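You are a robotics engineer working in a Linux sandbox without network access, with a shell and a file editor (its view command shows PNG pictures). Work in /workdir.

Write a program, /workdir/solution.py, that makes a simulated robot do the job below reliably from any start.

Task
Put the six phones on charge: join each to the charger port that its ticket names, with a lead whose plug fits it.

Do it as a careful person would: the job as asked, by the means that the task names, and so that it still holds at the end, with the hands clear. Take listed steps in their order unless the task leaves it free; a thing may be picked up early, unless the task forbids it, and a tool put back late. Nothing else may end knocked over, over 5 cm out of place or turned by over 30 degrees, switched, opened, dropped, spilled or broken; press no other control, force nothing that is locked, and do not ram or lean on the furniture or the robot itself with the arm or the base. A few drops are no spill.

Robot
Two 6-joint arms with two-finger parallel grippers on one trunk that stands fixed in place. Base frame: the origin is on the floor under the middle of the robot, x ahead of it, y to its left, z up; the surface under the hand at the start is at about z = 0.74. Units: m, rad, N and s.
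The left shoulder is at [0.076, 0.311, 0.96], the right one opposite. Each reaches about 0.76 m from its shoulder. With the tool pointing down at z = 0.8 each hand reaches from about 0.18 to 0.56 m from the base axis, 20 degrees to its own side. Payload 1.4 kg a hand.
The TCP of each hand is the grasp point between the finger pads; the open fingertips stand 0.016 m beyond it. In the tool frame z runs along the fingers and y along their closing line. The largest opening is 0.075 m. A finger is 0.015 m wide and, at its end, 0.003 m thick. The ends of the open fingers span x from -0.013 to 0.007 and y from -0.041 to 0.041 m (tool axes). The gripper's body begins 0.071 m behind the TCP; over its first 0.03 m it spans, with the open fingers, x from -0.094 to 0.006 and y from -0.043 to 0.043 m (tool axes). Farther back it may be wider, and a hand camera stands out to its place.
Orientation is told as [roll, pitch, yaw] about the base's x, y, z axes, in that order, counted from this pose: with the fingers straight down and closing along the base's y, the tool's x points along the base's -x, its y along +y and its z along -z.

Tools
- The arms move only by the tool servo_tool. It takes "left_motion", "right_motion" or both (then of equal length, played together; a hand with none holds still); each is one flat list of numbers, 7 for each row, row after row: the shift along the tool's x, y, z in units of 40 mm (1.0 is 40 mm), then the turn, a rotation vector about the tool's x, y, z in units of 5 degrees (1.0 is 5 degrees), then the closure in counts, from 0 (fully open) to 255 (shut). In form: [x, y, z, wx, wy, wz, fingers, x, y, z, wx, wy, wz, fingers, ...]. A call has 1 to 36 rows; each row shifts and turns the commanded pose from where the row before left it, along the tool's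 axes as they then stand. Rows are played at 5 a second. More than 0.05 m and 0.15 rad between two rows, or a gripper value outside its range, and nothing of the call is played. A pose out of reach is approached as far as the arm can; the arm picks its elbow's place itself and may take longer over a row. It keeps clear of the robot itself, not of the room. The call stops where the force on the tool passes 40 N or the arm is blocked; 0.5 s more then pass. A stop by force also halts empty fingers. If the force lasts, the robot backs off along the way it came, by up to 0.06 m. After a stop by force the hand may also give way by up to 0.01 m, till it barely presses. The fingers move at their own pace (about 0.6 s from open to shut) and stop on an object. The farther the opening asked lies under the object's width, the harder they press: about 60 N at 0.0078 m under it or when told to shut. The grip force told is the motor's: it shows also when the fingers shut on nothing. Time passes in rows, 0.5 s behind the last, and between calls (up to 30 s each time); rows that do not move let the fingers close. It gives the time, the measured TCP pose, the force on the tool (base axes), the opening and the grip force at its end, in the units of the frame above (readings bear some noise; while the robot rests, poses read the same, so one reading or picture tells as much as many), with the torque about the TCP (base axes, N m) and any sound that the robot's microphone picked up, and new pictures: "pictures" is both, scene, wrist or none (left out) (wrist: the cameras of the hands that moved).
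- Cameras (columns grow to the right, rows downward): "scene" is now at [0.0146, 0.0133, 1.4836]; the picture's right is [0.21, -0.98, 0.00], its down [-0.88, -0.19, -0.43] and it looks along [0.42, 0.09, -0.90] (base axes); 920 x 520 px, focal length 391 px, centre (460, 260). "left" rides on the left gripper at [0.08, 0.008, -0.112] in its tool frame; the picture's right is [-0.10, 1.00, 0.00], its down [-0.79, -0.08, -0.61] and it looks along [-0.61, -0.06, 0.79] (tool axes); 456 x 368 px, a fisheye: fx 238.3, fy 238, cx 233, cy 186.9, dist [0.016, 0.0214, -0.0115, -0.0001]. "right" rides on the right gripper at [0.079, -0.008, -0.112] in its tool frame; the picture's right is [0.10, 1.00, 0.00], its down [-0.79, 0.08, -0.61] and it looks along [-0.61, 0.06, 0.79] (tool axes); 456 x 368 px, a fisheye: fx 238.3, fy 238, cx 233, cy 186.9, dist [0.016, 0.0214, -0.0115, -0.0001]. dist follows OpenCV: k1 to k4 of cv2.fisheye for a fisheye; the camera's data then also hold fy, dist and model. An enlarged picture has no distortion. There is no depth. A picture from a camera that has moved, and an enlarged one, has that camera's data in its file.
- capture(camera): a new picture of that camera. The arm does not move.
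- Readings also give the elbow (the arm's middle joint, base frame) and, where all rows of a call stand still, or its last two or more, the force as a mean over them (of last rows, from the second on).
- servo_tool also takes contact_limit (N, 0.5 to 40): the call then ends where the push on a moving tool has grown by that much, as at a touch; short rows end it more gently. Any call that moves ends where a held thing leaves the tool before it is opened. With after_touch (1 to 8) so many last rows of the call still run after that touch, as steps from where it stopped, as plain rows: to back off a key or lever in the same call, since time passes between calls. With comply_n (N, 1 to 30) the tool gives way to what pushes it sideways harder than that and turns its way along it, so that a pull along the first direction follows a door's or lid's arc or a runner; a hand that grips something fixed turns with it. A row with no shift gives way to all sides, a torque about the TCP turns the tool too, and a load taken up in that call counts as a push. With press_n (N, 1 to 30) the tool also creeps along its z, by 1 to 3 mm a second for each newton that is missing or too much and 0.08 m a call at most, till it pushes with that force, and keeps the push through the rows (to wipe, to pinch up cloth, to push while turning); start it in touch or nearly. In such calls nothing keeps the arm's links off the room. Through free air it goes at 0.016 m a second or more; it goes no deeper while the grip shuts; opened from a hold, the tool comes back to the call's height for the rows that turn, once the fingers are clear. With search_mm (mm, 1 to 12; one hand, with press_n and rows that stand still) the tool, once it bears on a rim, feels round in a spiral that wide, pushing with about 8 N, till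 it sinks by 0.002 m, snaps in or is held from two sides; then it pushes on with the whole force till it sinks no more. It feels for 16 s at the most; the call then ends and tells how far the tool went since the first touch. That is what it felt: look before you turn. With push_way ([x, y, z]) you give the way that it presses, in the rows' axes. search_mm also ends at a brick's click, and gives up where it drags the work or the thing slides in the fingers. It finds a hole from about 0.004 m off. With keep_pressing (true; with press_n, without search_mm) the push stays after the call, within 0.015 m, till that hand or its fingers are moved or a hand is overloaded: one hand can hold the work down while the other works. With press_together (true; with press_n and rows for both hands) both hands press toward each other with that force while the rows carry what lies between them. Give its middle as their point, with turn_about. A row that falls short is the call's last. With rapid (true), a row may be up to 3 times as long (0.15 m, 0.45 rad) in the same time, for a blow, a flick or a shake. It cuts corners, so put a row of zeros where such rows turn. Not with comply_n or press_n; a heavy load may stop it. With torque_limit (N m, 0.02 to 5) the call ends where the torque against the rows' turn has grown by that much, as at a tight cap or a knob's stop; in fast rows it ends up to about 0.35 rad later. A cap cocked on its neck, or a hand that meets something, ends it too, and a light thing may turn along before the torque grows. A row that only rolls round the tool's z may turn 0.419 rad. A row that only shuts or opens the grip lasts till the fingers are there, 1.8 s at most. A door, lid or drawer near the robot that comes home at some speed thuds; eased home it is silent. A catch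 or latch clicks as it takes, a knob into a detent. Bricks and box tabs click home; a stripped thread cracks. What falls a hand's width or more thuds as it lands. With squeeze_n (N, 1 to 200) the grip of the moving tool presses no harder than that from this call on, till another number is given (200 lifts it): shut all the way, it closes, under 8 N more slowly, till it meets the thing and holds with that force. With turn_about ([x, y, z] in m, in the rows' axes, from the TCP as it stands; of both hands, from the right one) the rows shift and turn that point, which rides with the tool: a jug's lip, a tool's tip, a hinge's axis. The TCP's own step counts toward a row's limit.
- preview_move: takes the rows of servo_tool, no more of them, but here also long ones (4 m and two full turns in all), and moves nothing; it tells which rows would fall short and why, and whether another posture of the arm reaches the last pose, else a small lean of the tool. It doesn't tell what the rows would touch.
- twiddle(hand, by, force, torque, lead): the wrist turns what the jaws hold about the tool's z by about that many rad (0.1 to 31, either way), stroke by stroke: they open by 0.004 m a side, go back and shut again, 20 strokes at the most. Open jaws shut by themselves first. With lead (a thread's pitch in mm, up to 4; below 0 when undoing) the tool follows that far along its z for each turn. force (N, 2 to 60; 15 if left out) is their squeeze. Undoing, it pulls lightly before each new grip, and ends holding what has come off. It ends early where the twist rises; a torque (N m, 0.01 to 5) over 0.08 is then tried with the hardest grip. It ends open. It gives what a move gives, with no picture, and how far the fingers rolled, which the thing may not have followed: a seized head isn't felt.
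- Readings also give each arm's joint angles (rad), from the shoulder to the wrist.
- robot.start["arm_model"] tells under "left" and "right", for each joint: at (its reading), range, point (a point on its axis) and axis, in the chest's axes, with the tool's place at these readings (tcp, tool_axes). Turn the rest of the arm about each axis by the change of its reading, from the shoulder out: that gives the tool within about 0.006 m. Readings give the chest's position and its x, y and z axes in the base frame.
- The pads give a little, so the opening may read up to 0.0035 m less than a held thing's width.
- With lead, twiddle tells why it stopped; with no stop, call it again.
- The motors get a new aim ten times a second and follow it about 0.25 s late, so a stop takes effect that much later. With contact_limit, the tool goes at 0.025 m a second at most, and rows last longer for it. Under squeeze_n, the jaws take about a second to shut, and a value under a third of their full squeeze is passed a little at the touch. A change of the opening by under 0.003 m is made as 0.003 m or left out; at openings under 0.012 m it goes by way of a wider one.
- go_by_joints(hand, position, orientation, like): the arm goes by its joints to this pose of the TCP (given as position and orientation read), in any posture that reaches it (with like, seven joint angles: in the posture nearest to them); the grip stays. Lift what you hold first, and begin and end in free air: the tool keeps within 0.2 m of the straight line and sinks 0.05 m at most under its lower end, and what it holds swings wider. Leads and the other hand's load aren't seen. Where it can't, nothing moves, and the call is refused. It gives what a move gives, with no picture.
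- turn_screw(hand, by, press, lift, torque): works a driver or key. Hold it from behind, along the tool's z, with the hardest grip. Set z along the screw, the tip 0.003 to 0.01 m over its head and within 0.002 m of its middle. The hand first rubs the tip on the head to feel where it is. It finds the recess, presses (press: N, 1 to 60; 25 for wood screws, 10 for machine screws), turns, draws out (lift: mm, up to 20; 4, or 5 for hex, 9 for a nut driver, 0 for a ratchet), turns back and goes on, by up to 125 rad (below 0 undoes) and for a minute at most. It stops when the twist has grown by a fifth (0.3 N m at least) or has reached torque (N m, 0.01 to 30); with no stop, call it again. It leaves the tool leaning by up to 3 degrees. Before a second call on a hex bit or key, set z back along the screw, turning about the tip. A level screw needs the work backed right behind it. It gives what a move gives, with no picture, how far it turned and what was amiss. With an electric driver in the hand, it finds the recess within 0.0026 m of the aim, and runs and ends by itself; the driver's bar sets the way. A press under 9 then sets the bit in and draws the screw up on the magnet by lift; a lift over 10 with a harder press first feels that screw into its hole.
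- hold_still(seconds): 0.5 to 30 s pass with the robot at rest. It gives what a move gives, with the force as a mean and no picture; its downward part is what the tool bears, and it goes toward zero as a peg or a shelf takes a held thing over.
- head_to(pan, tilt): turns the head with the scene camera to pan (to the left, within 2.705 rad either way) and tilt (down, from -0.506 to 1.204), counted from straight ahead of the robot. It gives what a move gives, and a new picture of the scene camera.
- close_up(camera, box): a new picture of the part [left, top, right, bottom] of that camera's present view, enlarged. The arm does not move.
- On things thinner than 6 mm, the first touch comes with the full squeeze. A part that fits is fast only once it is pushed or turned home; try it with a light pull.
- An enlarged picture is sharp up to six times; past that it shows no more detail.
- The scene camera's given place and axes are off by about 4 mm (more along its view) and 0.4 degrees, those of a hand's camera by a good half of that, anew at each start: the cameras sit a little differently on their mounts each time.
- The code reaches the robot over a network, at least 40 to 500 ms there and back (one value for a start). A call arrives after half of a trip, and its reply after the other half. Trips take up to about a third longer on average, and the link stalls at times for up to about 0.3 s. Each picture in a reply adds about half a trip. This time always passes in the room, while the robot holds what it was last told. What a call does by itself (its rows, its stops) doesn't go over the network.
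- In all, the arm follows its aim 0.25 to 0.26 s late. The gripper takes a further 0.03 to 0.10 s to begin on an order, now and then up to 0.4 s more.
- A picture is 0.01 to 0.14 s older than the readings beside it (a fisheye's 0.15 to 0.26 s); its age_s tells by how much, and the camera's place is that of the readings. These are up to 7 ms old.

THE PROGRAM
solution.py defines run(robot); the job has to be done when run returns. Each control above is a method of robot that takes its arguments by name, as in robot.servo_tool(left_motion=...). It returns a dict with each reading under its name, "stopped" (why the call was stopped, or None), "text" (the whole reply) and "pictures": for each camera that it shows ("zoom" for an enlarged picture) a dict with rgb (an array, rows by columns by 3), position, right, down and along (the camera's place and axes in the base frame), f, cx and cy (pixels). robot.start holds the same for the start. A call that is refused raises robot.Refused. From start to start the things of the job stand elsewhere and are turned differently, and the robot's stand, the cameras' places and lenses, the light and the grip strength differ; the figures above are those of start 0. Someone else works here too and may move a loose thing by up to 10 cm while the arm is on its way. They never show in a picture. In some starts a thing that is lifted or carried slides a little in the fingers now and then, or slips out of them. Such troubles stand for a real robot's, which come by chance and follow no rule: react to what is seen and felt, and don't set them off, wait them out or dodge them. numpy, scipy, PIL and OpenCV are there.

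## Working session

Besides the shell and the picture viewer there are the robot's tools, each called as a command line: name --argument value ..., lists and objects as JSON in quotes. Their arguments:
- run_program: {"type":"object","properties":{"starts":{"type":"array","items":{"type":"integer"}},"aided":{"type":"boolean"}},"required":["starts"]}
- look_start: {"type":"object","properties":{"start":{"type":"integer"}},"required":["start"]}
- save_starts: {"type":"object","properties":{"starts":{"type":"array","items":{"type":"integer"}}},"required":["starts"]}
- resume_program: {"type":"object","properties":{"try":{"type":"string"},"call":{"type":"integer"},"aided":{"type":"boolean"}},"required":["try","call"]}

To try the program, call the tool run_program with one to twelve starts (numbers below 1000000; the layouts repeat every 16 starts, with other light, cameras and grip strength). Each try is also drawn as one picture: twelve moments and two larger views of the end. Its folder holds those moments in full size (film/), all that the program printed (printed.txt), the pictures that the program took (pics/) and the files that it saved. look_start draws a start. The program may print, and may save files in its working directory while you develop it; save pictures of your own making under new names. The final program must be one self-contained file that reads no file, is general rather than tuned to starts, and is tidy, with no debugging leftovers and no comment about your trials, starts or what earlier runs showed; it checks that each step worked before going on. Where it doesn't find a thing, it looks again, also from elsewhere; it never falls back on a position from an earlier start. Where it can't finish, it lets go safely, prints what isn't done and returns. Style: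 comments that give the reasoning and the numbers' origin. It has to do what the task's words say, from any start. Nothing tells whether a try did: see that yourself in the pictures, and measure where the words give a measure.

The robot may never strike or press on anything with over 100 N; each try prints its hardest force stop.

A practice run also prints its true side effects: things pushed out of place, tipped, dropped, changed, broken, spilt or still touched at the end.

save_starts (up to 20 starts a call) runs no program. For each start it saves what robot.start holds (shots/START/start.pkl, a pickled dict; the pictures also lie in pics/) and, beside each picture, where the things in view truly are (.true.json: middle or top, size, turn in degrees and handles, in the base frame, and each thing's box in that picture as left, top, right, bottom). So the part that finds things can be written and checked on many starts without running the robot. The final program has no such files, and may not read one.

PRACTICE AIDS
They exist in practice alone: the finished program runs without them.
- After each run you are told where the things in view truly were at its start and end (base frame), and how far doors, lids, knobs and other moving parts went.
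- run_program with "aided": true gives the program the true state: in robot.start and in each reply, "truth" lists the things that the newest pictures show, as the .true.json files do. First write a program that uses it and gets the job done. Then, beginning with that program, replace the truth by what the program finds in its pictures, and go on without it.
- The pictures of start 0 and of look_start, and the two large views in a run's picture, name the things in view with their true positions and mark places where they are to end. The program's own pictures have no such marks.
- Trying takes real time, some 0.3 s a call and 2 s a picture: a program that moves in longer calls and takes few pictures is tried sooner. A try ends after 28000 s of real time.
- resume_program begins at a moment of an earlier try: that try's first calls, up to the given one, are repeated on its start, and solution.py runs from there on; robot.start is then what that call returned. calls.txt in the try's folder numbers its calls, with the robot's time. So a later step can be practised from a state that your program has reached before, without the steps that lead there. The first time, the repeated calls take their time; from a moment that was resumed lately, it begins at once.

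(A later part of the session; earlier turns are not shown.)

```bash
cd /workdir && cat src/f_table.py src/d_plugs.py
```

```text
# ---------------------------------------------------------------- what lies on the mat

GRIP_AT = 0.65   # where the fingertips take a plug's body, as a share of its length from the front
TILT = 30 * DEG  # forward, so that the hand reaches the ports and its fingers clear the charger's top


def grasp_pose(footing):
    """The tool pose with the fingertips on either side of a place, in line with its heading."""
    return footing @ hand_pose((0, 0, 0), 0, TILT) @ rigid(-FINGERTIP)


class Plug:
    def __init__(self, colour, kind, pose, quality=0.0):
        self.colour, self.kind, self.shape, self.pose = colour, kind, SHAPES[kind], pose
        self.quality = quality  # of the sighting: 1.5 for a plug in plain view, under 1 for a mere stretch of cord
        self.hold = np.eye(4)   # how the grasp is to differ from the usual one

    @property
    def middle(self):
        return carry(self.pose, self.shape.middle)

    def __str__(self):
        return f"{self.colour} {self.kind} plug"

    def about_face(self):
        """The same body taken for a plug that points the other way."""
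        return Plug(self.colour, self.kind, self.pose @ rigid(-self.shape.length * X) @ turned(Z, np.pi), self.quality)

    @property
    def pitch(self):
        """How far its nose points down."""
        return -np.arcsin(self.pose[2, 0])

    @property
    def roll(self):
        """How far it is rolled about its length. A pin plug is round to the touch, so that its roll doesn't count."""
        return np.arctan2(self.pose[2, 1], self.pose[2, 2]) * (self.kind != "pin")

    def footing(self):
        """The place where the fingertips are to close on it, with its heading: on the mat, unless
        the plug is higher up than the error of a sighting can account for."""
        spot = carry(self.pose, -GRIP_AT * self.shape.length * X) - Z * self.shape.height / 2
        return rigid(spot * (1, 1, spot[2] > 3)) @ turned(Z, heading(self.pose))

    def grasp(self, ahead=0):
        """The tool pose that takes it, or one that lies so much farther ahead. It follows a marked pitch."""
        dip = np.clip(self.pitch - np.clip(self.pitch, -6 * DEG, 6 * DEG), -8 * DEG, 25 * DEG)
        return grasp_pose(self.footing() @ rigid(ahead * X) @ self.hold @ turned(Y, dip))


class Table:
    """The mat as the head camera sees it now: a plan of 1 mm cells with a mask for each lead."""

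    PLAN = lattice(np.arange(-404.0, -4), np.arange(-560.0, 560), 5)

    def __init__(self, views, station):
        self.views, self.station = views, station
        self.eye = views[0].pose[:3, 3]
        image = flatten(views, self.PLAN)
        usual = np.median(image[200:, 200:-200][image[200:, 200:-200].any(2)], axis=0)
        # The table's wooden edge has the colour of a lead: keep to the hull of the mat's largest patch.
        ratio = image / usual
        plain = (np.abs(ratio @ OPPONENTS) < 0.13 * ratio.mean(2)) & (np.abs(ratio.mean(2) - 1) < 0.35)
        plain = cv2.morphologyEx(plain.astype(np.uint8), cv2.MORPH_OPEN, np.ones((5, 5)))
        labels, _ = ndimage.label(cv2.morphologyEx(plain, cv2.MORPH_CLOSE, np.ones((9, 9))))
        patch = (labels == np.bincount(labels.ravel())[1:].argmax() + 1).astype(np.uint8)
        ground = cv2.fillConvexPoly(patch, cv2.convexHull(cv2.findNonZero(patch)), 1) * image.any(2)
        # The light is uneven, so the mat's colour is taken locally, as the median over 6 cm.
        coarse = np.where((ground * plain)[..., None], image, usual)[2::4, 2::4].astype(np.uint8)
        self.mat = cv2.resize(cv2.blur(cv2.medianBlur(coarse, 15).astype(np.float32), (5, 5)), ground.shape[::-1])
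        # Along the station's foot runs a band of shade, which is not to be taken for the black lead.
        band = (image / self.mat)[-40:].mean(2)
        self.mat[-40:] *= np.clip(ndimage.median_filter(band, (1, 81)), 0.55, 1)[..., None]
        ratio = relative(image, self.mat)
        self.masks = {colour: (likeness(ratio, colour) * ground).astype(np.float32) for colour in COLOURS}
        for port in station.phones:  # the cradles are as dark as a lead
            self.masks["black"][(self.PLAN[..., 0] > -13) & (np.abs(self.PLAN[..., 1] - port.place[1]) < 55)] = 0
        self.covered = np.max(list(self.masks.values()), axis=0)
        for port in station.filled():
            self.masks[port.colour] *= 1 - self.hidden_by(carry(rigid(port.place), SHAPES[port.kind].hull))
        self.cords = {colour: self.points(colour) for colour in COLOURS}

    def at_height(self, points, heights):
        """Points moved along the head camera's lines of sight."""
        return self.eye + (points - self.eye) * ((heights - self.eye[2]) / (points[..., 2] - self.eye[2]))[..., None]

    def cells(self, points):
        """Column and row at which the plan shows points."""
        return (self.at_height(points, self.PLAN[0, 0, 2]) - self.PLAN[0, 0])[..., 1::-1]

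    def hidden_by(self, solid):
        mask = np.zeros(self.PLAN.shape[:2], np.uint8)
        return cv2.fillConvexPoly(mask, cv2.convexHull(self.cells(solid).round().astype(np.int32)), 1)

    def tidied(self, colour):
        """A lead's mask without specks."""
        mask = self.masks[colour] > 0.5
        if colour == "black":  # the shadows at the foot of the station and of the other leads are as dark
            others = np.max([self.masks[other] for other in COLOURS if other != colour], axis=0) > 0.5
            mask &= ~ndimage.binary_dilation(others, np.ones((9, 9))) & (self.PLAN[..., 0] < -24)
        labels, _ = ndimage.label(ndimage.binary_opening(mask, np.ones((2, 2))))
        return (labels > 0) & (np.bincount(labels.ravel())[labels] > 30)

    def points(self, colour):
        """Points 2 mm apart all over a lead. From a port its cord hangs out some 15 cm before it meets the mat."""
        points = self.PLAN[::2, ::2][self.tidied(colour)[::2, ::2]]
        ports = [port.place for port in self.station.filled() if port.colour == colour]
        if not ports:
            return points
        distance = np.linalg.norm((points[:, None] - ports)[..., :2], axis=2).min(1)
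        return self.at_height(points, np.interp(distance, (45, 160), (PORT_HEIGHT, 5)))

    def fit(self, colour, kind, guess, doubt, reaches):
        middle = carry(guess, SHAPES[kind].middle)
        view = max(self.views, key=lambda v: np.minimum(v.project(middle), v.size - v.project(middle)).min())
        mat = sample(self.mat, self.cells(middle)[None, None])[0, 0]
        pose, _, share = fit_plug(view, mat, colour, kind, guess, doubt, reaches)
        return Plug(colour, kind, pose, share)

    def sightings(self, colour, kind):
        """Where such a plug may lie, the best first. A lead runs on behind its plug, but not before it."""
        shape, found = SHAPES[kind], []
        for score, row, column, yaw in plug_candidates(self.masks[colour], kind)[:10]:
            lying = rigid(self.at_height(self.PLAN[row, column], shape.height / 2)) @ turned(Z, yaw)
            fits = [self.fit(colour, kind, lying @ rigid(X * shift - shape.middle),
                             spread((3, 1.5, 0.3), (3, 2, 6)), (3, 2, 1, 1)) for shift in (-4, 0, 4)]
            plug = max(fits, key=lambda plug: plug.quality)
            behind, before = self.trail(plug), self.trail(plug.about_face())
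            plug.quality += 0.5 * score - 0.3 * ramp(behind, 5, 0) - 0.4 * ramp(before, 4, 10)
            found.append(plug)
        return sorted(found, key=lambda plug: -plug.quality)

    def trail(self, plug):
        """At how many of twelve places behind a plug its cord shows."""
        cells = [self.cells(place[:3, 3] + 2 * Z) for place in self.cord_behind(plug, 15)[3:]]
        return sum(sample(self.masks[plug.colour], cell[None, None])[0, 0] for cell in cells)

    def at_port(self, port, colour):
        """The plug that sits or hangs in a port."""
        doubt = spread((2.5, 0.3, 0.2), (1, 1, 4))
        fits = [self.fit(colour, port.kind, rigid(port.place - X * out), doubt, (3, 2, 1, 1)) for out in (0, 4, 8)]
        return max(fits, key=lambda plug: plug.quality)

    def gapes(self, port):
        """Whether a port is plainly empty. The limits lie midway between what empty and filled ports score."""
        return find_opening(self.views, port.place[1], port.kind, 1.5)[0] > (0.86 if port.kind == "wide" else 0.42)

    def cord_behind(self, plug, count=50):
        """Places 4 mm apart along the cord behind a plug, each heading for the plug. The cord is
        followed through stretches where other leads cover it, or where it runs in the shade of the station's foot."""
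        support = np.maximum(self.masks[plug.colour], 0.4 * np.maximum(self.covered, self.PLAN[..., 0] > -14))
        place, places = plug.footing() @ rigid(X * (GRIP_AT - 1) * plug.shape.length), []
        ahead = np.outer(-np.arange(2, 15), X) + 2 * Z
        for _ in range(count):
            ways = [place @ turned(Z, angle) for angle in np.array([0, -6, 6, -12, 12, -20, 20, -28, 28]) * DEG]
            lines = np.array([carry(way, ahead) for way in ways])
            scores = (sample(support, self.cells(lines)) * (lines[..., 0] < -2)).mean(1)
            if scores.max() < 0.3 or place[0, 3] < -390:
                break
            place = ways[np.argmax(scores - 0.01 * np.arange(len(ways)))] @ rigid(-4 * X)
            places.append(place)
        return places

    def sweep(self, plug, goal):
        """Points 2 mm apart along a plug's cord, and how far each is swept aside or lifted when the plug is taken
        to a goal. The lead's bend, some 280 mm behind it, stays put, and its first 150 mm come off the mat."""
        places = self.cord_behind(plug, 60) or [plug.footing()]
        line = np.vstack([carry(place, [(2, 0, 2), (0, 0, 2)]) for place in places])
        aside = np.repeat([abs(place[:3, 1] @ (goal - plug.middle)) for place in places], 2)
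        behind = 2 * np.arange(len(line))
        return line, np.minimum(aside * (1 - behind / 280) + 30 * ramp(behind, 150, 50), 100)

    def shows(self, colour, points):
        """At which of some points a lead lies on top."""
        return sample(self.masks[colour], self.cells(points)[None])[0] > 0.7

    def clutter(self, plug, cord):
        """Points of all leads, as if lying on the mat, but for those of a plug and the cord behind it."""
        own = self.cords[plug.colour]
        seen = carry(inverse(plug.pose), self.at_height(own, np.full(len(own), 5))) - plug.shape.middle
        beyond = np.max(np.abs(seen[:, :2]) - (plug.shape.length / 2 + 8, plug.shape.width / 2 + 5), axis=1)
        apart = beyond > 0
        for place in cord:
            apart &= np.linalg.norm((own - place[:3, 3])[:, :2], axis=1) > 6.5
        others = [points for colour, points in self.cords.items() if colour != plug.colour]
        flanks = [own[apart & (beyond < 8) & (side * seen[:, 1] > 4)] for side in (1, -1)]
        if min(map(len, flanks)) > 3:  # its own cord crosses the plug, on which it doesn't show
            others.append(np.linspace(*(flank.mean(0) for flank in flanks), 25))
        return np.vstack([own[apart]] + others) * (1, 1, 0) + 3 * Z

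    def clear_places(self, colour, origin, goal):
        """Places on the mat for a plug, those first that are free of other leads and half way to its goal, where
        its cord is slack. Each heads the way that the cord trails: drawn across the plug's tail it keeps the bend."""
        taken = np.max([mask for other, mask in self.masks.items() if other != colour], axis=0) > 0.5
        room = cv2.distanceTransform((~taken).astype(np.uint8), cv2.DIST_L2, 5)
        spots = lattice(np.arange(-184, -99, 12), np.arange(-360, 361, 12), 0).reshape(-1, 3)
        way = np.linalg.norm(spots - (-120, (origin[1] + goal[1]) / 2, 0), axis=1)
        worth = np.minimum(sample(room, self.cells(spots)[None])[0], 30) - way ** 2 / 1000
        return [rigid(spot) @ turned(Z, np.clip((spot[1] - origin[1]) / 4, -35, 35) * DEG)
                for spot in spots[np.argsort(-worth)]]


# ---------------------------------------------------------------- plugs and leads

class Shape:
    """A kind of plug. Its frame has the origin in the middle of the body's front face, which
    rests on the port when the plug is home, x along the metal tip and y across the flats."""

    def __init__(self, length, width, height, tip, tip_width, tip_height):
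        self.length, self.width, self.height, self.tip = length, width, height, tip
        self.middle = np.array([-length / 2, 0, 0])
        self.body = np.vstack([self.ring(x, width - 2 * bevel, height - 2 * bevel, 0.3 * height - bevel)
                               for x, bevel in ((0, 0.75), (-0.75, 0), (0.75 - length, 0), (-length, 0.75))])
        self.metal = np.vstack([self.ring(x, tip_width, tip_height * taper, 0.2) for x, taper in
                                ((0, 1), (tip - 2, 1), (tip, 0.4))])
        self.hull = corners((-length - 4, 1), (-width / 2 - 2, width / 2 + 2), (-height / 2 - 2, height / 2 + 2))
        # The edges between the rear face and the top and sides, as in panel_edges, and those faces' normals.
        faces = [(Z, height, Y, width), (Y, width, Z, height), (-Y, width, Z, height)]
        self.creases = np.array([[*(X * (0.75 - length) + up * depth / 2 + along * part * (span / 2 - 0.3 * height)),
                                  *-X, *along, 1, *up]
                                 for up, depth, along, span in faces for part in np.linspace(-1, 1, 16)])
        self.sleeve = np.vstack([self.ring(-length, 6, 6, 3), self.ring(-length - 14, 4, 4, 2)])

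    @staticmethod
    def ring(x, width, height, radius):
        """A cross-section with rounded corners."""
        angles = (np.arange(24) + 0.5) * np.pi / 12
        way = np.c_[np.cos(angles), np.sin(angles)]
        return np.c_[np.full(24, x), np.sign(way) * (width / 2 - radius, height / 2 - radius) + way * radius]


SHAPES = {  # measured from pictures
    "wide": Shape(28.0, 16.0, 9.0, 9.0, 12.0, 4.8),
    "small": Shape(24.0, 12.1, 7.7, 6.0, 8.0, 2.6),
    "pin": Shape(24.0, 8.4, 8.5, 14.0, 3.0, 3.0),
}

# The leads' colours as multiples of the mat's, which takes out the light and the camera's cast.
COLOURS = {
    "black": (0.48, 0.46, 0.45), "white": (1.80, 1.78, 1.72), "teal": (0.50, 1.14, 1.10),
    "pink": (1.72, 1.02, 1.22), "brown": (0.97, 0.71, 0.53), "yellow": (1.70, 1.42, 0.45),
}
OPPONENTS = np.array([1, -0.5 + 0.866j, -0.5 - 0.866j])  # rgb to a plane with grey at 0 and hue as angle


def ramp(value, low, high):
    return np.clip((value - low) / (high - low), 0, 1)


def relative(rgb, mat):
    """Pixels as multiples of the mat's colour. A camera that shows the mat brighter than 175 clips the light leads
    till they pale into it. A clipped channel is then taken from the colour that, in some shade, fits the pixel best."""
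    ratio, clipped = rgb / mat, (rgb > 245) & (np.max(mat, -1, keepdims=True) > 175)
    some, palette = clipped.any(-1), np.array([(1, 1, 1), *COLOURS.values()])[:, None]
    seen, sound = ratio[some], ~clipped[some]
    shade = ((seen / palette * sound).sum(2) + 0.01) / (sound.sum(1) + 0.01)  # 1 where no channel tells
    guesses = palette * np.clip(shade, 0.6, 1.15)[..., None]
    mended = np.where(sound, seen, np.maximum(guesses, seen))
    ratio[some] = mended[np.linalg.norm(mended - guesses, axis=2).argmin(0), np.arange(len(seen))]
    return ratio


def own_tint(colour):
    return np.dot(COLOURS[colour], OPPONENTS) / (np.mean(COLOURS[colour]) + 0.1)


def likeness(rgb, colour):
    """How much pixels, given as multiples of the mat's colour, look like a lead (0 to 1)."""
    light = rgb.mean(-1)
    tint = rgb @ OPPONENTS / (light + 0.1)
    if colour == "black":
        return ramp(light, 0.72, 0.58) * ramp(np.abs(tint), 0.35, 0.22)
    if colour == "white":
        return ramp(light, 1.15, 1.35) * ramp(np.abs(tint), 0.3, 0.2)
    tint = tint / own_tint(colour)
    return ramp(np.abs(tint), 0.3, 0.6) * ramp(np.abs(np.angle(tint)), 17 * DEG, 10 * DEG)


def contrast(rgb, colour):
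    """A sum of the channels that is high on a lead; being linear, it keeps blurred edges in place."""
    if colour in ("black", "white"):
        return rgb.mean(-1) * (1 if colour == "white" else -1)
    own = np.array(COLOURS[colour]) @ OPPONENTS
    return (rgb @ OPPONENTS / own).real


def silhouette(view, pose, points):
    """Samples half a millimetre apart on the outline of a convex solid: the points, in the
    solid's frame, and their outward normals in the picture."""
    seen = carry(pose, points)
    pixels = view.pixels(seen)
    hull = cv2.convexHull(pixels.astype(np.float32), returnPoints=False).ravel()
    hull = np.r_[hull, hull[0]]
    sides = np.diff(pixels[hull], axis=0)
    way = np.r_[0, np.cumsum(np.linalg.norm(sides, axis=1))]
    at = np.arange(0, way[-1], 0.5 * view.f / seen[0, 2])
    normals = sides[np.searchsorted(way, at, "right") - 1][:, ::-1] * (1, -1)
    samples = np.column_stack([np.interp(at, way, points[hull, k]) for k in range(3)])
    return samples, normals / np.linalg.norm(normals, axis=1, keepdims=True)


def fit_plug(view, mat, colour, kind, guess, doubt, reaches, hidden=(), shaded=False):
    """Fit a plug's body to its outline; poses are in the station frame. Returns the pose, its
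    covariance and the share of the outline that agrees. Where the hand shades the plug's top, the
    crease between that and the light rear face is fitted too; it tells pitch from distance."""
    rgb, mask, shape = relative(view.rgb, mat), view.cover(hidden), SHAPES[kind]

    def outline(pose):
        points, normals = silhouette(view, pose, shape.body)
        pixels = view.pixels(carry(pose, points))
        sleeve = cv2.convexHull(view.pixels(carry(pose, shape.sleeve)).astype(np.float32))
        keep = view.inside(pixels, 3) & (sample(mask, pixels[None])[0] == 0)
        keep &= [cv2.pointPolygonTest(sleeve, pixel, False) < 0 for pixel in pixels]
        crease = shape.creases[shaded & (shape.creases[:, 10:] @ guess[2, :3] > 0.6)]
        return (np.vstack([points[keep], crease[:, :3]]),
                np.vstack([normals[keep], edge_normals(view, pose, crease)[1]]),
                np.r_[np.ones(keep.sum(), bool), np.zeros(len(crease), bool)])

    def find(pixels, normals, outside, reach):
        line = profiles(rgb, pixels, normals, reach + 4)
        slope = -ndimage.gaussian_filter1d(contrast(line, colour), 1.0, order=1)
        inner, outer = np.roll(line, 3, 1), np.roll(line, -3, 1)
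        light, grey = inner.mean(-1), np.abs(inner @ OPPONENTS) < 0.3 * inner.mean(-1)
        if colour == "white":  # shade dims it to the mat's grey, and gloss lifts black nearly as far
            fits = grey & (light > 0.6)
        elif colour == "black":
            rim = np.minimum(light, np.roll(light, -2, 1))  # a glossy top may be lighter than the shade beside it
            fits = grey & (light < 0.9) & (rim < 0.88 * outer.mean(-1))
        else:
            fits = (likeness(inner, colour) > 0.4) & (contrast(outer, colour) < 0.6 * contrast(inner, colour))
        rise = ndimage.gaussian_filter1d(np.log(line.mean(-1) + 0.2), 1.0, order=1)
        rise *= (likeness(inner, colour) > 0.4) | grey & (colour in ("black", "white"))
        return np.where(outside, steepest(slope, fits & (slope > 0.015), reach), steepest(rise, rise > 0.012, reach))

    change, left, points, agree = fit_pose(view, inverse(view.pose) @ guess, doubt, outline, find, reaches, 0.5)
    return guess @ motion(change), left, agree.mean() if len(agree) else 0.0


def strange_area(view, mat, colour, face, hidden):
    """How many square mm of a plug's face, given by its corners, show a patch of another lead's colour."""
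    rgb = cv2.GaussianBlur(relative(view.rgb, mat), (0, 0), 2)
    shown, light = view.cover([face]) > view.cover(hidden), rgb.mean(2)
    tint = rgb @ OPPONENTS / (light + 0.1)
    if not shown.any():
        return 0.0
    if colour in ("black", "white"):
        strange = (np.abs(tint) > 0.25) | (light > 1 if colour == "black" else light < 0.3)
    else:
        tint = tint / own_tint(colour)
        strange = ((tint.real < 0.5 * np.median(tint.real[shown])) | (tint.real > 1.35)
                   | (np.abs(tint.imag) > 0.2 + 0.3 * tint.real))
    scale = view.f / np.linalg.norm(face.mean(0) - view.pose[:3, 3])
    disc = cv2.getStructuringElement(cv2.MORPH_ELLIPSE, (int(1.5 * scale) | 1,) * 2)  # takes out glints and fringes
    return cv2.morphologyEx((strange & shown).astype(np.uint8), cv2.MORPH_OPEN, disc).sum() / scale ** 2


def template(kind, yaw):
    """What a plug that lies on the mat looks like in a plan of 1 mm cells, about its body's middle:
    the lead's colour on the body and the sleeve, and none in a band around the body."""
    shape = SHAPES[kind]
    x, y, _ = np.moveaxis(carry(turned(Z, -yaw), lattice(np.arange(-36, 37), np.arange(-36, 37), 0)), -1, 0)
    beyond = np.maximum(np.abs(x) - shape.length / 2 - 1, np.abs(y) - shape.width / 2)
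    body = beyond < -0.5
    sleeve = (x < -shape.length / 2 - 3) & (x > -shape.length / 2 - 19) & (np.abs(y) < 1.6)
    band = (beyond > 2) & (beyond < 5) & ((x > 0) | (np.abs(y) > 4.5))
    return (0.8 * body / body.sum() + 0.2 * sleeve / sleeve.sum() - 1.2 * band / band.sum()).astype(np.float32)


def plug_candidates(mask, kind):
    """Places in a plan where the body of such a plug may lie: (score, row, column, yaw), best first."""
    thick = cv2.distanceTransform((cv2.blur(mask, (3, 3)) > 0.5).astype(np.uint8), cv2.DIST_L2, 5) > 2.9
    padded, found = np.pad(mask, 50), {}
    yaws = np.arange(-180, 180, 7.5) * DEG
    templates = [template(kind, yaw) for yaw in yaws]
    for rows, columns in ndimage.find_objects(ndimage.label(ndimage.binary_dilation(thick, iterations=3))[0]):
        window = padded[rows.start + 10:rows.stop + 90, columns.start + 10:columns.stop + 90]
        score = np.array([cv2.matchTemplate(window, pattern, cv2.TM_CCORR) for pattern in templates])
        top = score.max(0)
        for row, column in zip(*np.nonzero((top == ndimage.maximum_filter(top, 13)) & (top > 0.35))):
            cell = rows.start + row - 4, columns.start + column - 4
            if min(cell) >= 0 and np.less(cell, mask.shape).all():
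                found[top[row, column]] = (*cell, yaws[score[:, row, column].argmax()])  # once, where windows overlap
    return [(score, *found[score]) for score in sorted(found, reverse=True)]
```

```bash
cd /workdir && ls runs/080_start513/ | head; ls runs/080_start513/pics | wc -l; cat dev/dump.py | head -30; cat dev/dbg.py | head -50
```

```text
calls.txt
film
film.png
log.txt
ov
pics
printed.txt
rec.pkl
solution.py
814
"""usage: dump.py module run...  Replays runs; saves the job's state before each look and what each look showed."""
import sys,pickle,importlib,os; sys.path.insert(0,'/workdir/dev')
import numpy as np, rec
M=importlib.import_module(sys.argv[1]); M.DBG=lambda *a:None; M.SHOW=lambda *a:None
class P(pickle.Pickler):
    def persistent_id(s,o):
        if isinstance(o,rec.Replay): return 'robot'
        if isinstance(o,M.Table): return 'none'
for run in sys.argv[2:]:
    R=rec.Replay(run); name=os.path.basename(run).replace('_start','s'); steps=[]
    class Job(M.Job): pass
    job=M.Job(R); faces=[]
    def hook(view,mat,colour,face,hidden,_f=M.__dict__.setdefault('_sa',M.strange_area)):
        a=_f(view,mat,colour,face,hidden); shown=view.cover([face])>view.cover(hidden)
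        if shown.any():
            r,c=np.nonzero(shown); box=(slice(max(r.min()-25,0),r.max()+25),slice(max(c.min()-25,0),c.max()+25))
            faces.append(dict(n=R.n,rgb=view.rgb[box].astype(np.uint8),mat=mat,colour=colour,shown=shown[box],scale=view.f/np.linalg.norm(face.mean(0)-view.pose[:3,3]),area=a))
        return a
    M.strange_area=hook; devs=[]
    def move(self,*goals,_f=M.__dict__.setdefault('_mv',M.Arm.move),**kw):
        fr=sys._getframe(1); before=self.pose
        try: _f(self,*goals,**kw)
        finally: devs.append((R.n,fr.f_code.co_name,fr.f_lineno,kw.get('hold',3),self.side,self.pose[:3,3]-goals[-1][:3,3],M.as_six(M.inverse(goals[-1])@self.pose)[3:],goals[-1][:3,3]-before[:3,3],goals[-1][:3,3]))
    M.Arm.move=move
    def look(self,_f=M.__dict__.setdefault('_lk',M.Job.look)):
        if sys._getframe(1).f_code.co_name=='work':
            keep=job.head.overview.rgb; job.head.overview.rgb=None
            with open(f'dev/states/{name}_{R.n}.pkl','wb') as f: P(f).dump(job)
            job.head.overview.rgb=keep
        _f(self)
"""Overlays and logs (development only)."""
import sol, cv2, numpy as np, os
from sol import *
np.set_printoptions(precision=2,suppress=True,linewidth=200)
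state=dict(robot=None,dir='ov',save=True,verbose=True)
def n(): return getattr(state['robot'],'n',0)
def dbg(*a): print(f'[{n()}]',*a,file=state.get('log'),flush=True)
def save(tag,im,flip):
    if not state['save']: return
    os.makedirs(state['dir'],exist_ok=True)
    im=im.clip(0,255).astype(np.uint8)
    if flip: im=im[::-1,::-1]
    k=0
    while os.path.exists(f"{state['dir']}/{n():04d}{'abcdefghijklmnopqrstuvwxyz'[k%26]*(1+k//26)}_{tag}.jpg"): k+=1
    cv2.imwrite(f"{state['dir']}/{n():04d}{'abcdefghijklmnopqrstuvwxyz'[k%26]*(1+k//26)}_{tag}.jpg",im[...,::-1],[cv2.IMWRITE_JPEG_QUALITY,93,cv2.IMWRITE_JPEG_SAMPLING_FACTOR,cv2.IMWRITE_JPEG_SAMPLING_FACTOR_444])
def dots(im,uv,col,r=1.0):
    for u,v in uv:
        if abs(u)<5000 and abs(v)<5000: cv2.circle(im,(int(round(u*8)),int(round(v*8))),int(r*8),col,-1,cv2.LINE_AA,3)
def show(tag,*a):
    if tag=='locate':
        arm,view,station,hidden,before,doubt,count,share=a
        tp=arm.pose[:3,3]; d=view.pose@inverse(before); S=np.c_[np.eye(3),np.cross(tp,np.eye(3))]
        if state['verbose']: dbg('locate',arm.side,'at',tp.round(0),'n',count,'share %.2f'%share,'d',carry(d,tp)-tp,as_six(d)[3:]/DEG,'sig',np.sqrt(np.diag(S@doubt@S.T)))
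        im=view.rgb.clip(0,255).astype(np.uint8); m=view.cover(arm.fingers()+list(hidden))
        cv2.drawContours(im,cv2.findContours(m,cv2.RETR_LIST,cv2.CHAIN_APPROX_NONE)[0],-1,(0,200,255),1)
        dots(im,view.project(station.edges()[:,:3]),(255,0,255)); save('loc',im,True)
    elif tag=='plug':
        view,pose,pts,agree=a
        if view.size[0]>500 and not state.get('scene'): return
        im=view.rgb.clip(0,255).astype(np.uint8); uv=view.project(carry(pose,pts))
        if len(pts): dots(im,uv[agree],(0,255,0),.7); dots(im,uv[~agree],(255,0,0),.7)
        save('plug',im,view.size[0]<500)
    elif tag in('held','seen'):
        view,pose,plug=a; im=view.rgb.clip(0,255).astype(np.uint8)
        for solid in (plug.shape.body,plug.shape.metal): dots(im,view.project(carry(pose,silhouette(view,inverse(view.pose)@pose,solid)[0][::2])),(0,255,0),.7)
        dots(im,view.project(carry(pose,plug.shape.creases[:16:2,:3])),(255,255,0),.7); save(tag,im,True)
    elif tag=='image': save(a[0],a[1],False)
def install(robot,**kw):
    state.update(robot=robot,**kw); sol.DBG=dbg; sol.SHOW=show
```

```bash
cd /workdir && cat src/g_hand.py
```

```text
# ---------------------------------------------------------------- handling a plug

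CLEAR = 110.0    # height of the TCP on its way across the table
CARRY = 70.0     # and with a plug, so as to lift little of the lead
SPARE = 14.0     # the fingers come down open by this much more than what they are to take
CORD = 4.0       # a cord's thickness
NIP = 2.0        # an opening that holds a cord without crushing it
LOOK = 13.0      # at this height the fingertips are just over the plugs on the mat
PLOUGH = 5.0     # at this height the fingertips pass over a cord on the mat, where lower down they would drag it
RUB = 3.5        # N, the push under which the tip is rubbed over a port
JAB = 7.0        # N more after each stroke, so that a tip which has caught goes in before it is rubbed out again
HOME = 21.0      # N, the push that seats every kind of plug; from about 26 N the arm counts as blocked
ROLLED = 18 * DEG  # a plug that is rolled by more is not turned flat by the pads, but jammed corner to corner
# The pads fix a plug sideways. The mat gives its height and pitch at the grasp, but it may slide later.
AT_GRASP = spread((4, 0.3, 1.2), (3, 3, 1.5))
AFTER_CARRYING = spread((3, 0.3, 2.5), (3, 5, 1.5))


def swung(pose, point, turn):
    """A pose turned about a point."""
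    return rigid(point) @ turn @ rigid(-point) @ pose


def raised(pose, height):
    return rigid(Z * (height - pose[2, 3])) @ pose


class Hand(Arm):
    """An arm at work: picks a plug off the mat, keeps track of how it sits, and plugs it in."""

    def __init__(self, robot, side):
        super().__init__(robot, side)
        self.station = None
        self.eye = None      # where the head camera is
        self.mat = None      # the mat's colour in this hand's camera
        self.plug = None     # what the fingers hold, its pose in the camera's frame
        self.grasped = None  # that pose as it was at the grasp
        self.origin = None   # and where on the mat it was
        self.leaning = 1     # the side to which a plug was last leant over

    def calibrate(self, head):
        """Look at the station from all round, so that the filter learns the arm's errors. The first look takes
        in a phone, as the charger's row of ports fits just as well when it is shifted by one."""
        def sees_station(place, yaw, aim, width=240):
            self.move(hand_pose(mirror * place, self.sign * yaw * DEG, TILT))
            return self.locate(self.look(mirror * (10, aim, 35), width), self.station, least_share=0.8)

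        def sees_fingertips(place):
            if not sees_station(place, 0, 0):
                return False
            view = self.look(carry(self.pose, (0, 0, 10)), 110)
            self.locate(view, self.station)
            return self.find_fingertips(view)

        self.station, self.foot, self.eye = head.station, head.correction, head.overview.pose[:3, 3]
        mirror = np.array([1, self.sign, 1])
        for y in (125, 200, 90, 260):
            self.forget()
            self.move(hand_pose(mirror * (-150, 200, 130), 0, TILT), hold=0)
            if (sees_station((-120, y, 80), 0, y, 300)
                    and any(sees_fingertips(place) for place in ((-50, 0, 56), (-44, 17, 54), (-52, 34, 60)))
                    and sees_station((-60, 250, 60), 0, 250)
                    and sees_station((-140, 200, 60), -35, 60)
                    and sees_station((-130, 60, 60), 35, 170)):
                break
        else:
            raise Setback(f"the {self.side} hand's camera does not find the station")
        # The mat is what is grey under the hand; leads cover a good part of it.
        view = self.look(mirror * (10, 170, 35), 240)
        level = self.pose @ rigid(turn=FINGERS_DOWN) @ turned(Y, TILT)
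        under = carry(level, lattice(np.arange(80), np.arange(-60, 60), 0))
        colours = flatten([view], under * (1, 1, 0)).reshape(-1, 3)
        colours = colours[colours.any(1)]
        tint = np.abs(colours @ OPPONENTS) / colours.mean(1)
        self.mat = np.median(colours[tint <= max(0.2, np.percentile(tint, 20))], axis=0)
        DBG('mat', self.mat)

    def overlook(self):
        """Pictures of this hand's side of the mat, from a place at which the fingers hide none of it."""
        self.move(hand_pose((-170, 170 * self.sign, 230), 0, 0))
        self.locate(self.look((10, 170 * self.sign, 35), 500), self.station)
        views = [self.look((x, y * self.sign, 0), 300) for x, y in product((-80, -220), (-60, 130, 320))]
        self.park()
        return views

    def can_grasp(self, tool):
        """Low over the table the robot's own body is in the way; the limits are those that preview_move tells."""
        camera, fingers = carry(inverse(self.foot) @ tool, [self.mount[:3, 3], FINGERTIP])[:, 0]
        return camera > 205 and fingers > 255 and all(self.reaches(raised(tool, height)) for height in (15, CARRY))

    def can_serve(self, port):
        return self.reaches(grasp_pose(rigid(port.place + (-18, 0, -4))))

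    def hover(self, goal, opening, height):
        """Come from the side to a height above a pose, and take the bearings there."""
        self.park()
        self.closure = 255 * (1 - opening / FULL_OPENING)
        self.move(raised(goal, CLEAR), raised(goal, height))
        ahead = carry(goal, FINGERTIP) * (1, 1, 0) + (50, 0, 30)
        self.locate(self.look(ahead, 260), self.station)

    def find(self, plug, error, maybe_propped=False):
        """Correct a plug's pose, which may be off by some mm, with the hand's camera. The head camera
        takes it to lie flat, but other cords may prop up all of it, or its tail, along that line of sight."""
        view = self.look(plug.middle, 70)
        sight = (self.eye - plug.middle) @ plug.pose[:3, :3] / (self.eye - plug.middle)[2]
        ways = block_diag([sight], [np.cross(sight, X) / plug.shape.length, X * DEG])

        def fit(*propped):  # mm of the whole, mm more of the tail, degrees of roll
            doubt = spread((error, error, 1.2), (3, 3, 5)) + any(propped) * ways.T @ np.diag([2, 3, 10]) ** 2 @ ways
            pose, _, share = fit_plug(view, self.mat, plug.colour, plug.kind, plug.pose @ motion(propped @ ways), doubt,
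                                      (2 * error, 1.3 * error, 0.7 * error, 1, 0.6), self.fingers())
            return share - 0.12 * any(propped), pose

        fits = [fit(0, 0, 0)]
        if maybe_propped and fits[0][0] < 0.7:
            fits += [fit(whole, tail, roll) for whole, tail, roll in product((0, 4, 9), (-4, 0, 6, 12), (0, -20, 20))
                     if whole + tail >= 0]
            if max(share for share, _ in fits) < 0.55 and plug.kind != "pin":  # it may have rolled on its side
                fits += [fit(whole, tail, roll) for whole, tail, roll in product((3, 8), (0, 6), (-50, 50, 90))]
        share, pose = max(fits, key=lambda pair: pair[0])
        DBG('see', plug, 'share %.2f' % share, as_six(inverse(plug.pose) @ pose) / np.r_[1, 1, 1, [DEG] * 3], 'first %.2f' % fits[0][0])
        SHOW('seen', view, pose, plug)
        if share < 0.35:
            raise Setback(f"the {plug} is not where it was seen")
        plug.pose = pose

    def land(self, goal):
        """Bring the fingertips down. Where they are to be on the mat, touching it gets their height right."""
        if carry(goal, FINGERTIP)[2] > 1:
            DBG('NOTE propped', carry(goal, FINGERTIP)[2].round(1))
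            self.move(goal, speed=8)
        else:
            self.move(rigid(-2 * Z) @ goal, speed=8, hold=0)
            self.press(rigid(-2 * Z) @ goal, FINGERTIP, [-2 * Z], hold=2)
        DBG('down', as_six(inverse(goal) @ self.pose) / np.r_[1, 1, 1, [DEG] * 3], 'z', carry(self.pose, FINGERTIP)[2])

    def pick(self, plug, landing, slide, wary):
        """Take a plug off the mat. To get past other cords the fingers may land so far ahead of their
        place and plough to it, and then slide the plug back by so much before they lift it."""
        self.hover(plug.grasp(landing), plug.shape.width + SPARE, 52)
        self.find(plug, 3, maybe_propped=True)
        self.move(rigid(LOOK * Z) @ plug.grasp(landing))
        self.find(plug, 1.5)
        self.move(rigid(LOOK * Z) @ plug.grasp(landing))
        if landing:
            self.move(rigid(PLOUGH * Z) @ plug.grasp(landing), rigid(PLOUGH * Z) @ plug.grasp(), speed=8)
            self.find(plug, 3)
        self.land(plug.grasp())
        if abs(plug.roll) > ROLLED:
            self.heel_over(plug)
        self.close_on(plug)
        self.lift(slide, wary)

    def heel_over(self, plug):
        """Follow the roll of a plug that its cord holds up on one edge, as far as the lower
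        finger clears the mat while the tips reach 2 mm past the plug's axis."""
        axis = carry(plug.pose, -GRIP_AT * plug.shape.length * X)
        axis[2] = max(axis[2], plug.shape.height / 2 + 1)  # on its edge it cannot lie lower, whatever the fit says
        level = rigid(Z * (axis[2] - 2 - plug.footing()[2, 3])) @ plug.grasp()
        goal = swung(level, axis, turned(plug.pose[:3, 0], np.clip(plug.roll, -28 * DEG, 28 * DEG)))
        DBG('NOTE heel', round(plug.roll / DEG), axis[2].round(1), self.reaches(goal))
        if self.reaches(goal):
            self.grip(plug.shape.width + 4)
            self.move(goal, speed=5)
            self.press(goal, FINGERTIP, [-1.5 * Z], hold=2)  # coming up off the mat, it overshoots by some mm

    def reseat(self, plug, port):
        """Take a plug that may have come loose in its port, and push it home again. It is not
        pulled out first, as that would drag the phone along. Returns whether it snapped in."""
        skew = heading(plug.pose) if plug.quality > 0.6 else 0
        plug.pose = rigid(port.place + X * min(plug.pose[0, 3], 0)) @ turned(Z, skew)
        self.hover(plug.grasp(), plug.shape.width + 9, CARRY)  # the neighbours leave no more room
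        self.move(rigid(12 * Z) @ plug.grasp())
        self.locate(self.look(port.place, 230), self.station)
        # What the head camera takes for a gap may be a drooping tail.
        view, doubt = self.look(plug.middle, 70), spread((1.5, 0.5, 0.5), (2, 5, 3))
        guesses = [plug.pose] + [rigid(port.place - X) @ turned(Z, skew) @ turned(Y, pitch * DEG)
                                 for pitch in (-20, -10, 10)]
        pose, _, share = max((fit_plug(view, self.mat, plug.colour, plug.kind, guess, doubt, (2, 1.3, 0.8, 0.6),
                                       self.fingers()) for guess in guesses), key=lambda fit: fit[2])
        plug.pose = pose if share > 0.7 else plug.pose
        DBG('NOTE droop %.2f' % share, pose[:3, 3] - port.place, as_six(pose)[3:] / DEG)
        SHOW('seen', view, pose, plug)
        self.take_in_port(plug, rigid(12 * Z) @ plug.grasp())
        snapped = self.drive_home(port, (0, 3))
        self.let_go()
        return snapped

    def take_in_port(self, plug, *way):
        """Take a plug that sticks in a port. Its height is then known from the port, not from the fingertips."""
        self.move(*way, rigid(-2 * Z) @ plug.grasp(), speed=5)
        self.close_on(plug)
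        self.grasped = self.plug.pose = inverse(self.camera(self.errors)) @ raised(self.held(), plug.pose[2, 3])

    def close_on(self, plug):
        shape = plug.shape
        self.grip(0 if plug.kind == "pin" else NIP)  # 8 mm under its width give the full squeeze
        DBG('grip', self.opening, self.squeeze)
        # A plug that has rolled on its side is taken all the same: laid down elsewhere, it rolls back.
        if not shape.height - 3 < self.opening < shape.width + 0.5:
            raise Setback(f"the fingers closed on something else than the {plug}")
        # The pads centre the plug and turn it into line with them.
        hand, roll = self.pose, plug.roll * (abs(plug.roll) > ROLLED)
        spot = carry(hand, carry(inverse(hand), plug.middle) * (1, 0, 1))
        if not roll:  # the fingertips are level with its underside
            on_mat = plug.footing()[2, 3] == 0
            spot[2] = carry(hand, FINGERTIP)[2] + shape.height / 2 + on_mat * abs(plug.pitch) * shape.length / 2
        yaw = np.arctan2(-hand[0, 1], hand[1, 1])
        lying = rigid(spot) @ turned(Z, yaw) @ turned(Y, plug.pitch) @ turned(X, roll) @ rigid(-shape.middle)
        self.plug = Plug(plug.colour, plug.kind, inverse(self.camera(self.errors)) @ lying)
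        self.grasped, self.origin = self.plug.pose, spot

    def on_its_side(self):
        """Whether the pads, which give by about a millimetre, hold the plug by its flats, or have lost its body."""
        return self.opening < min(self.plug.shape.width - 2.6, self.plug.shape.height + 1)

    def check_for_cord(self, view, *stretches):
        """Give up if another lead shows on each of these stretches of the held plug's top (shares of its length)."""
        shape, areas = self.plug.shape, []
        half = shape.width / 2 - 0.7  # short of the bevel
        for stretch in stretches:
            top = corners(-shape.length * np.array(stretch), (-half, half), [shape.height / 2])
            areas.append(strange_area(view, self.mat, self.plug.colour, carry(self.held(), top), self.fingers()))
        DBG('strange', np.round(areas))
        if min(areas) > 5.5 and not self.on_its_side():  # a cord makes up 7 square mm or more, shade up to 4
            raise Setback(f"a cord is caught on the {self.plug}")

    def lift(self, slide, wary):
        """Slide the plug back by so much and lift it. A cord that lies along it between the fingers, or stays
        on its nose, would be pulled out of its port; a wary hand then puts the plug back."""
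        start, rear, front = self.pose, (0.72, 0.4), (0.4, 0)
        slid = rigid(PLOUGH * Z - slide * np.cross(start[:3, 1], Z)) @ start
        try:
            view = self.measure(AT_GRASP)
            self.grasped = self.plug.pose
            if wary:
                self.check_for_cord(view, rear, front)
            self.move(slid, rigid(12 * Z) @ slid, speed=12)
            if wary:
                self.check_for_cord(self.measure(AFTER_CARRYING), front)
            self.move(raised(slid, CARRY), speed=20, hold=2)
        except Setback:
            self.move(rigid(PLOUGH * Z) @ start, start, speed=10, hold=0)
            self.let_go()
            raise

    def tow(self, footing, shift, dangle):
        """Take a cord at a place and draw it along the mat, so that its plug trails after it.
        The plug may first be left to dangle, which lets a twisted cord unwind."""
        goal = grasp_pose(footing)
        self.hover(goal, CORD + SPARE, 52)
        self.move(rigid(LOOK * Z) @ goal)
        self.land(goal)
        self.grip(NIP)
        DBG('NOTE tow grip', self.opening, self.squeeze)
        try:
            if not 1 < self.squeeze < 11:  # one cord is held with 4 to 9 N
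                raise Setback("the fingers did not close on one cord")
            pose = rigid(LOOK * Z) @ self.pose  # lower down the fingers would sweep other cords along
            self.move(raised(pose, CLEAR) if dangle else pose, rigid(shift) @ pose, speed=10)
        finally:
            self.grip(CORD + SPARE)

    def held(self):
        """The held plug's pose in the station frame."""
        return self.camera(self.errors) @ self.plug.pose

    def holding_at(self, pose):
        """The tool pose that puts the held plug at a pose."""
        return pose @ inverse(self.held()) @ self.pose

    def measure(self, doubt):
        """Find how the plug sits in the fingers, and return the picture. A knock may have tipped it or the cord's
        twist rolled it. A pin plug is round to the touch and may sit at any roll, which doesn't matter."""
        plug, shape = self.plug, self.plug.shape
        view = self.look(carry(self.held(), shape.middle), 45)
        guess = view.pose @ self.grasped

        def fit(roll, pitch):
            start = guess @ swung(turned(X, roll * DEG), -GRIP_AT * shape.length * X, turned(Y, pitch * DEG))
            wider = doubt + spread(0, (8 * bool(roll), 0, 0))
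            pose, _, share = fit_plug(view, self.mat, plug.colour, plug.kind, start, wider,
                                      (4, 2.5, 1.5, 0.8, 0.5, 0.5), self.fingers(0.1), shaded=True)
            return share - 0.1 * bool(pitch or roll and plug.kind != "pin"), pose

        rolls = (0, -22, 22, 45) if plug.kind == "pin" else (0, -12, 12, -24, 24)
        fits = [fit(roll, 0) for roll in rolls[:4 if plug.kind == "pin" else 1]]
        if max(share for share, _ in fits) < 0.75:
            fits += [fit(roll, pitch) for roll, pitch in product(rolls, (0, -10, 10, 20))]
        plug.quality, pose = max(fits, key=lambda pair: pair[0])
        DBG('in hand share %.2f' % plug.quality, as_six(inverse(guess) @ pose) / np.r_[1, 1, 1, [DEG] * 3], 'first %.2f' % fits[0][0])
        SHOW('held', view, pose, plug)
        if plug.kind == "pin":
            pose = pose @ turned(X, -as_six(inverse(guess) @ pose)[3])
        plug.pose = inverse(view.pose) @ pose
        return view

    def tip(self, port):
        """Where the held plug's tip is, counted from a port's mouth."""
        return carry(self.held(), self.plug.shape.tip * X) - port.place

    def sight(self, port, width):
        """Take the bearings at a port, from what shows past the held plug. Returns whether the station is in place."""
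        shape = self.plug.shape
        view = self.look(port.place if width > 100 else carry(self.held(), (-5, 0, 3)), width)
        both = np.array([-1, 1])
        body = corners((-shape.length - 15, 1), both * (shape.width / 2 + 1), both * (shape.height / 2 + 0.3))
        return self.locate(view, self.station, [carry(self.held(), solid) for solid in (body, shape.metal)], least=7)

    def at_port(self, port, x, y=0.0, z=0.0):
        """The tool pose that holds the plug straight with its tip so far from a port's mouth."""
        return self.holding_at(rigid(port.place + (x - self.plug.shape.tip, y, z)))

    def lean(self, goal, forces, towards=None):
        """Press with the held plug's tip."""
        point = carry(inverse(self.pose) @ self.held(), self.plug.shape.tip * X)
        return self.press(goal, point, forces, towards)

    def scrub(self, port, half_width, top):
        """Rub the tip up the face in a zigzag under a light push, till it is read at a height. It is
        tapered, so that it drops into the mouth where it passes within a millimetre, and then stays there."""
        forward, sideways, upwards, high = RUB, {1: 0.8, -1: -0.8}, 0.0, 0
        for count, z in enumerate(np.arange(-2.6, top + 3, 0.6)):
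            side = (-1) ** count
            y, force = side * half_width, np.array([forward, sideways[side], upwards])
            forces = force + np.outer((0, 0, 0.5, 1, 1, 0.5, 0), JAB * X)
            if not self.lean(self.at_port(port, 0.5, y, z), forces, self.at_port(port, 0.5, y, z + 1.5)):
                return
            tip = self.tip(port)
            DBG('scrub %.1f %.1f' % (y, z), tip, force)
            # The forces make up for the tip's friction and for what the joints' lag is off by.
            sideways[side] = np.clip(sideways[side] + 0.15 * (y - tip[1]), -2.5, 2.5)
            upwards = np.clip(upwards + 0.15 * (z - tip[2]), -2.5, 2.5)
            forward = min(forward + 0.8 * (tip[0] < -1), 2 * RUB)
            high += tip[2] > top and z > top - 1
            if tip[0] > 4.5 or high == 2:
                return

    def push(self, port, depth, force, rock=0):
        """Push along a port, or pull, and ease off again, all in one call: a pause under load counts as blocked.
        Meanwhile the plug may be rocked about the mouth by some degrees, which frees a tip that is wedged."""
        phases = np.pad(np.arange(16 if rock else 1) * np.pi / 4, (7, 3))
        shares = np.r_[np.linspace(1 / 6, 1, 7), np.ones(len(phases) - 10), 0.7, 0.35, 0.05]
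        turns = rock * DEG * (np.outer(-np.sin(phases), Y) + np.outer(np.sin(phases / 2) / 2, Z))
        goals = [swung(self.at_port(port, depth), port.place, motion(np.r_[0, 0, 0, turn])) for turn in turns]
        self.lean(goals, np.outer(force * shares, X))
        DBG('pushed', force, rock, self.tip(port))

    def drive_home(self, port, rocks):
        """Push till the port's catch snaps, which is the proof that the plug is fast, or till it
        shows that the tip is not in the mouth. Returns whether it snapped."""
        self.heard["snap"] = 0
        for count, rock in enumerate(rocks):
            if np.abs(self.tip(port)[1:]).max() > 8:  # it has slid off; a tip in the mouth is read within 6.5 mm
                break
            self.push(port, self.plug.shape.tip - 2, HOME + count, rock)
            if self.heard["snap"] or self.tip(port)[0] < 3.5:
                break
        DBG('RESULT', self.plug, 'rock', rock, self.tip(port), bool(self.heard["snap"]))
        return bool(self.heard["snap"])

    def drive_pin(self, port):
        """A long pin wedges 2 to 8 mm short of home if its plug is pitched in the fingers. Pulled
        out, it would drag the phone along; let go, it falls into line with the port and is taken anew."""
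        for rocks in ((0, 3), (0, -3), (0, 5, -7)):
            if self.drive_home(port, rocks):
                return True
            if self.tip(port)[0] < 6:  # it is not in far enough to stay by itself
                break
            DBG('NOTE regrip')
            plug, self.plug = Plug(self.plug.colour, port.kind, rigid(port.place - 5 * X)), None
            self.press(self.pose, FINGERTIP, [0 * X])
            self.grip(plug.shape.width + 9)
            self.take_in_port(plug)
        return False

    def back_out(self, port):
        """Draw the tip straight out: rising with it still in would lift a phone out of its cradle."""
        for pull in (3, 6, 10, 15):
            if self.tip(port)[0] > 3.5:
                self.push(port, -2, -pull, 3)
        self.move(self.at_port(port, -15, 0, -1), speed=8)

    def present(self, port):
        """Hold the plug up short of its port, and check that it sits so that the hand can take it home."""
        shape = self.plug.shape
        y = self.sign * max(self.sign * port.place[1], -30)  # the far ports are at the end of the arm's reach
        self.move(hand_pose((-105, y, CARRY), 0, 15 * DEG))
        self.jump(self.command)
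        if self.on_its_side():
            raise Setback(f"the {self.plug} is on its side or has slipped")
        self.measure(AFTER_CARRYING)
        home = self.at_port(port, shape.tip)
        top = CHARGER_TOP if port in self.station.charger else PHONE_TOP
        face = lattice(0, np.arange(-40, 41) + port.place[1], top)
        face = np.vstack([face] + [self.station.plug_in(other) for other in self.station.filled()])
        DBG('room', clearance(home, self.opening, face), 'tilt', np.arcsin(home[0, 2]) / DEG, 'roll', np.arcsin(home[2, 1]) / DEG, self.reaches(home, 0.3))
        # Tilted or rolled by more than this, the hand has its camera or its body down among the cords.
        tilt, roll = np.arcsin([home[0, 2], home[2, 1]]) / DEG
        if not (self.plug.quality > 0.3 and 15 < tilt < 48 and abs(roll) < 58
                and self.reaches(home, 0.3) and clearance(home, self.opening, face) > 0):
            raise Setback(f"the {self.plug} sits badly in the fingers")

    def insert(self, port):
        """Plug in what the fingers hold. The arm bends under the push, so that a tip in the mouth is read
        a little above it; each further attempt rubs a wider band, and up to another height."""
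        usual = {"wide": 0.5, "small": 0.7, "pin": 1.5}[port.kind]
        for attempt, top in enumerate(usual + np.array([0, 1.3, -0.5])):
            self.present(port)
            self.move(self.at_port(port, -35, 0, 15), self.at_port(port, -12, 0, 0))
            self.sight(port, 230)
            self.move(self.at_port(port, -4, 1.5 * self.sign, -2.5), speed=6)
            seen = self.sight(port, 70)
            DBG('before', self.tip(port))
            self.move(self.at_port(port, -1, 0, -3), hold=0)
            self.scrub(port, 2.5 + 0.4 * attempt, top)
            if self.drive_pin(port) if port.kind == "pin" else self.drive_home(port, (0, 3, 5, 7)):
                port.colour = self.plug.colour
                height = self.tip(port)[2]
                if height > 5:  # the rocking has levered the phone up, where it would stay on its cradle's posts
                    self.lean(rigid(-height * Z) @ self.pose, np.outer((5, 5, 5, 5, 2, 0), X))
                    DBG('NOTE lowered', self.tip(port))
                self.let_go()
                return
            self.back_out(port)
            if not seen and port in self.station.phones:  # a phone that rides on its cradle's posts is shoved back in
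                DBG('NOTE shove')
                self.move(self.at_port(port, -20, 8, 7), speed=8)
                self.lean(self.at_port(port, 0, 8, 7), np.outer((1, 2, 3, 4, 5, 5, 3, 0), X))
                self.move(self.at_port(port, -20, 8, 7), speed=8)
        raise Setback(f"the {self.plug} does not go into {port.name}")

    def put_down(self, places, turns=(0, -30, 30), run_up=0):
        """Lay the held plug on the mat, at the first place and with the first turn that are within reach.
        A run-up along its heading makes its cord trail straight, so that it doesn't swing the plug round again.
        A plug that is on its side is leant over till it falls flat, to the left and the right by turns."""
        self.leaning *= -1
        lean = self.on_its_side() * self.leaning
        back = rigid(-25 * X * (self.held()[0, 3] > -25)) @ self.pose  # it may stick in a port
        way = [back, raised(back, 18)] * bool(self.held()[2, 3] > 12)
        for place, angle in product(places, turns) if way else ():
            footing = place @ rigid((2 + 3 * abs(lean)) * Z) @ turned(Z, angle * DEG)
            goal = grasp_pose(footing @ turned(X, 30 * DEG * lean))
            behind = rigid(-run_up * footing[:3, 0]) @ goal
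            if self.can_grasp(goal) and self.can_grasp(behind):
                way = [back, raised(back, CARRY), raised(behind, CARRY), raised(behind, 35), raised(goal, 35), goal]
                break
        try:
            if way:
                self.move(*way, speed=20)
        except Setback:  # the lead is snagged and doesn't reach that far
            self.move(raised(self.pose, 18), hold=0)
        self.let_go()

    def let_go(self):
        """Open no wider than needed, as the cradles' posts stand close by, and rise along the pads."""
        self.plug = None
        self.press(self.pose, FINGERTIP, [0 * X])
        self.grip(self.opening + 6)
        up = np.cross(np.cross(self.pose[:3, 1], Z), self.pose[:3, 1])
        self.move(rigid(30 * up / np.linalg.norm(up) - 5 * X) @ self.pose, speed=10, hold=0)

    def withdraw(self):
        """Get clear with empty fingers, from wherever the hand is."""
        self.plug = None
        if self.squeeze > 1:
            self.grip(self.opening + 6)
        self.play([rigid(Z * max(0, CLEAR - self.pose[2, 3]) - 10 * X) @ self.command], hold=0)
        self.grip(40)  # wide enough to drop a cord that clings
        self.park()
```

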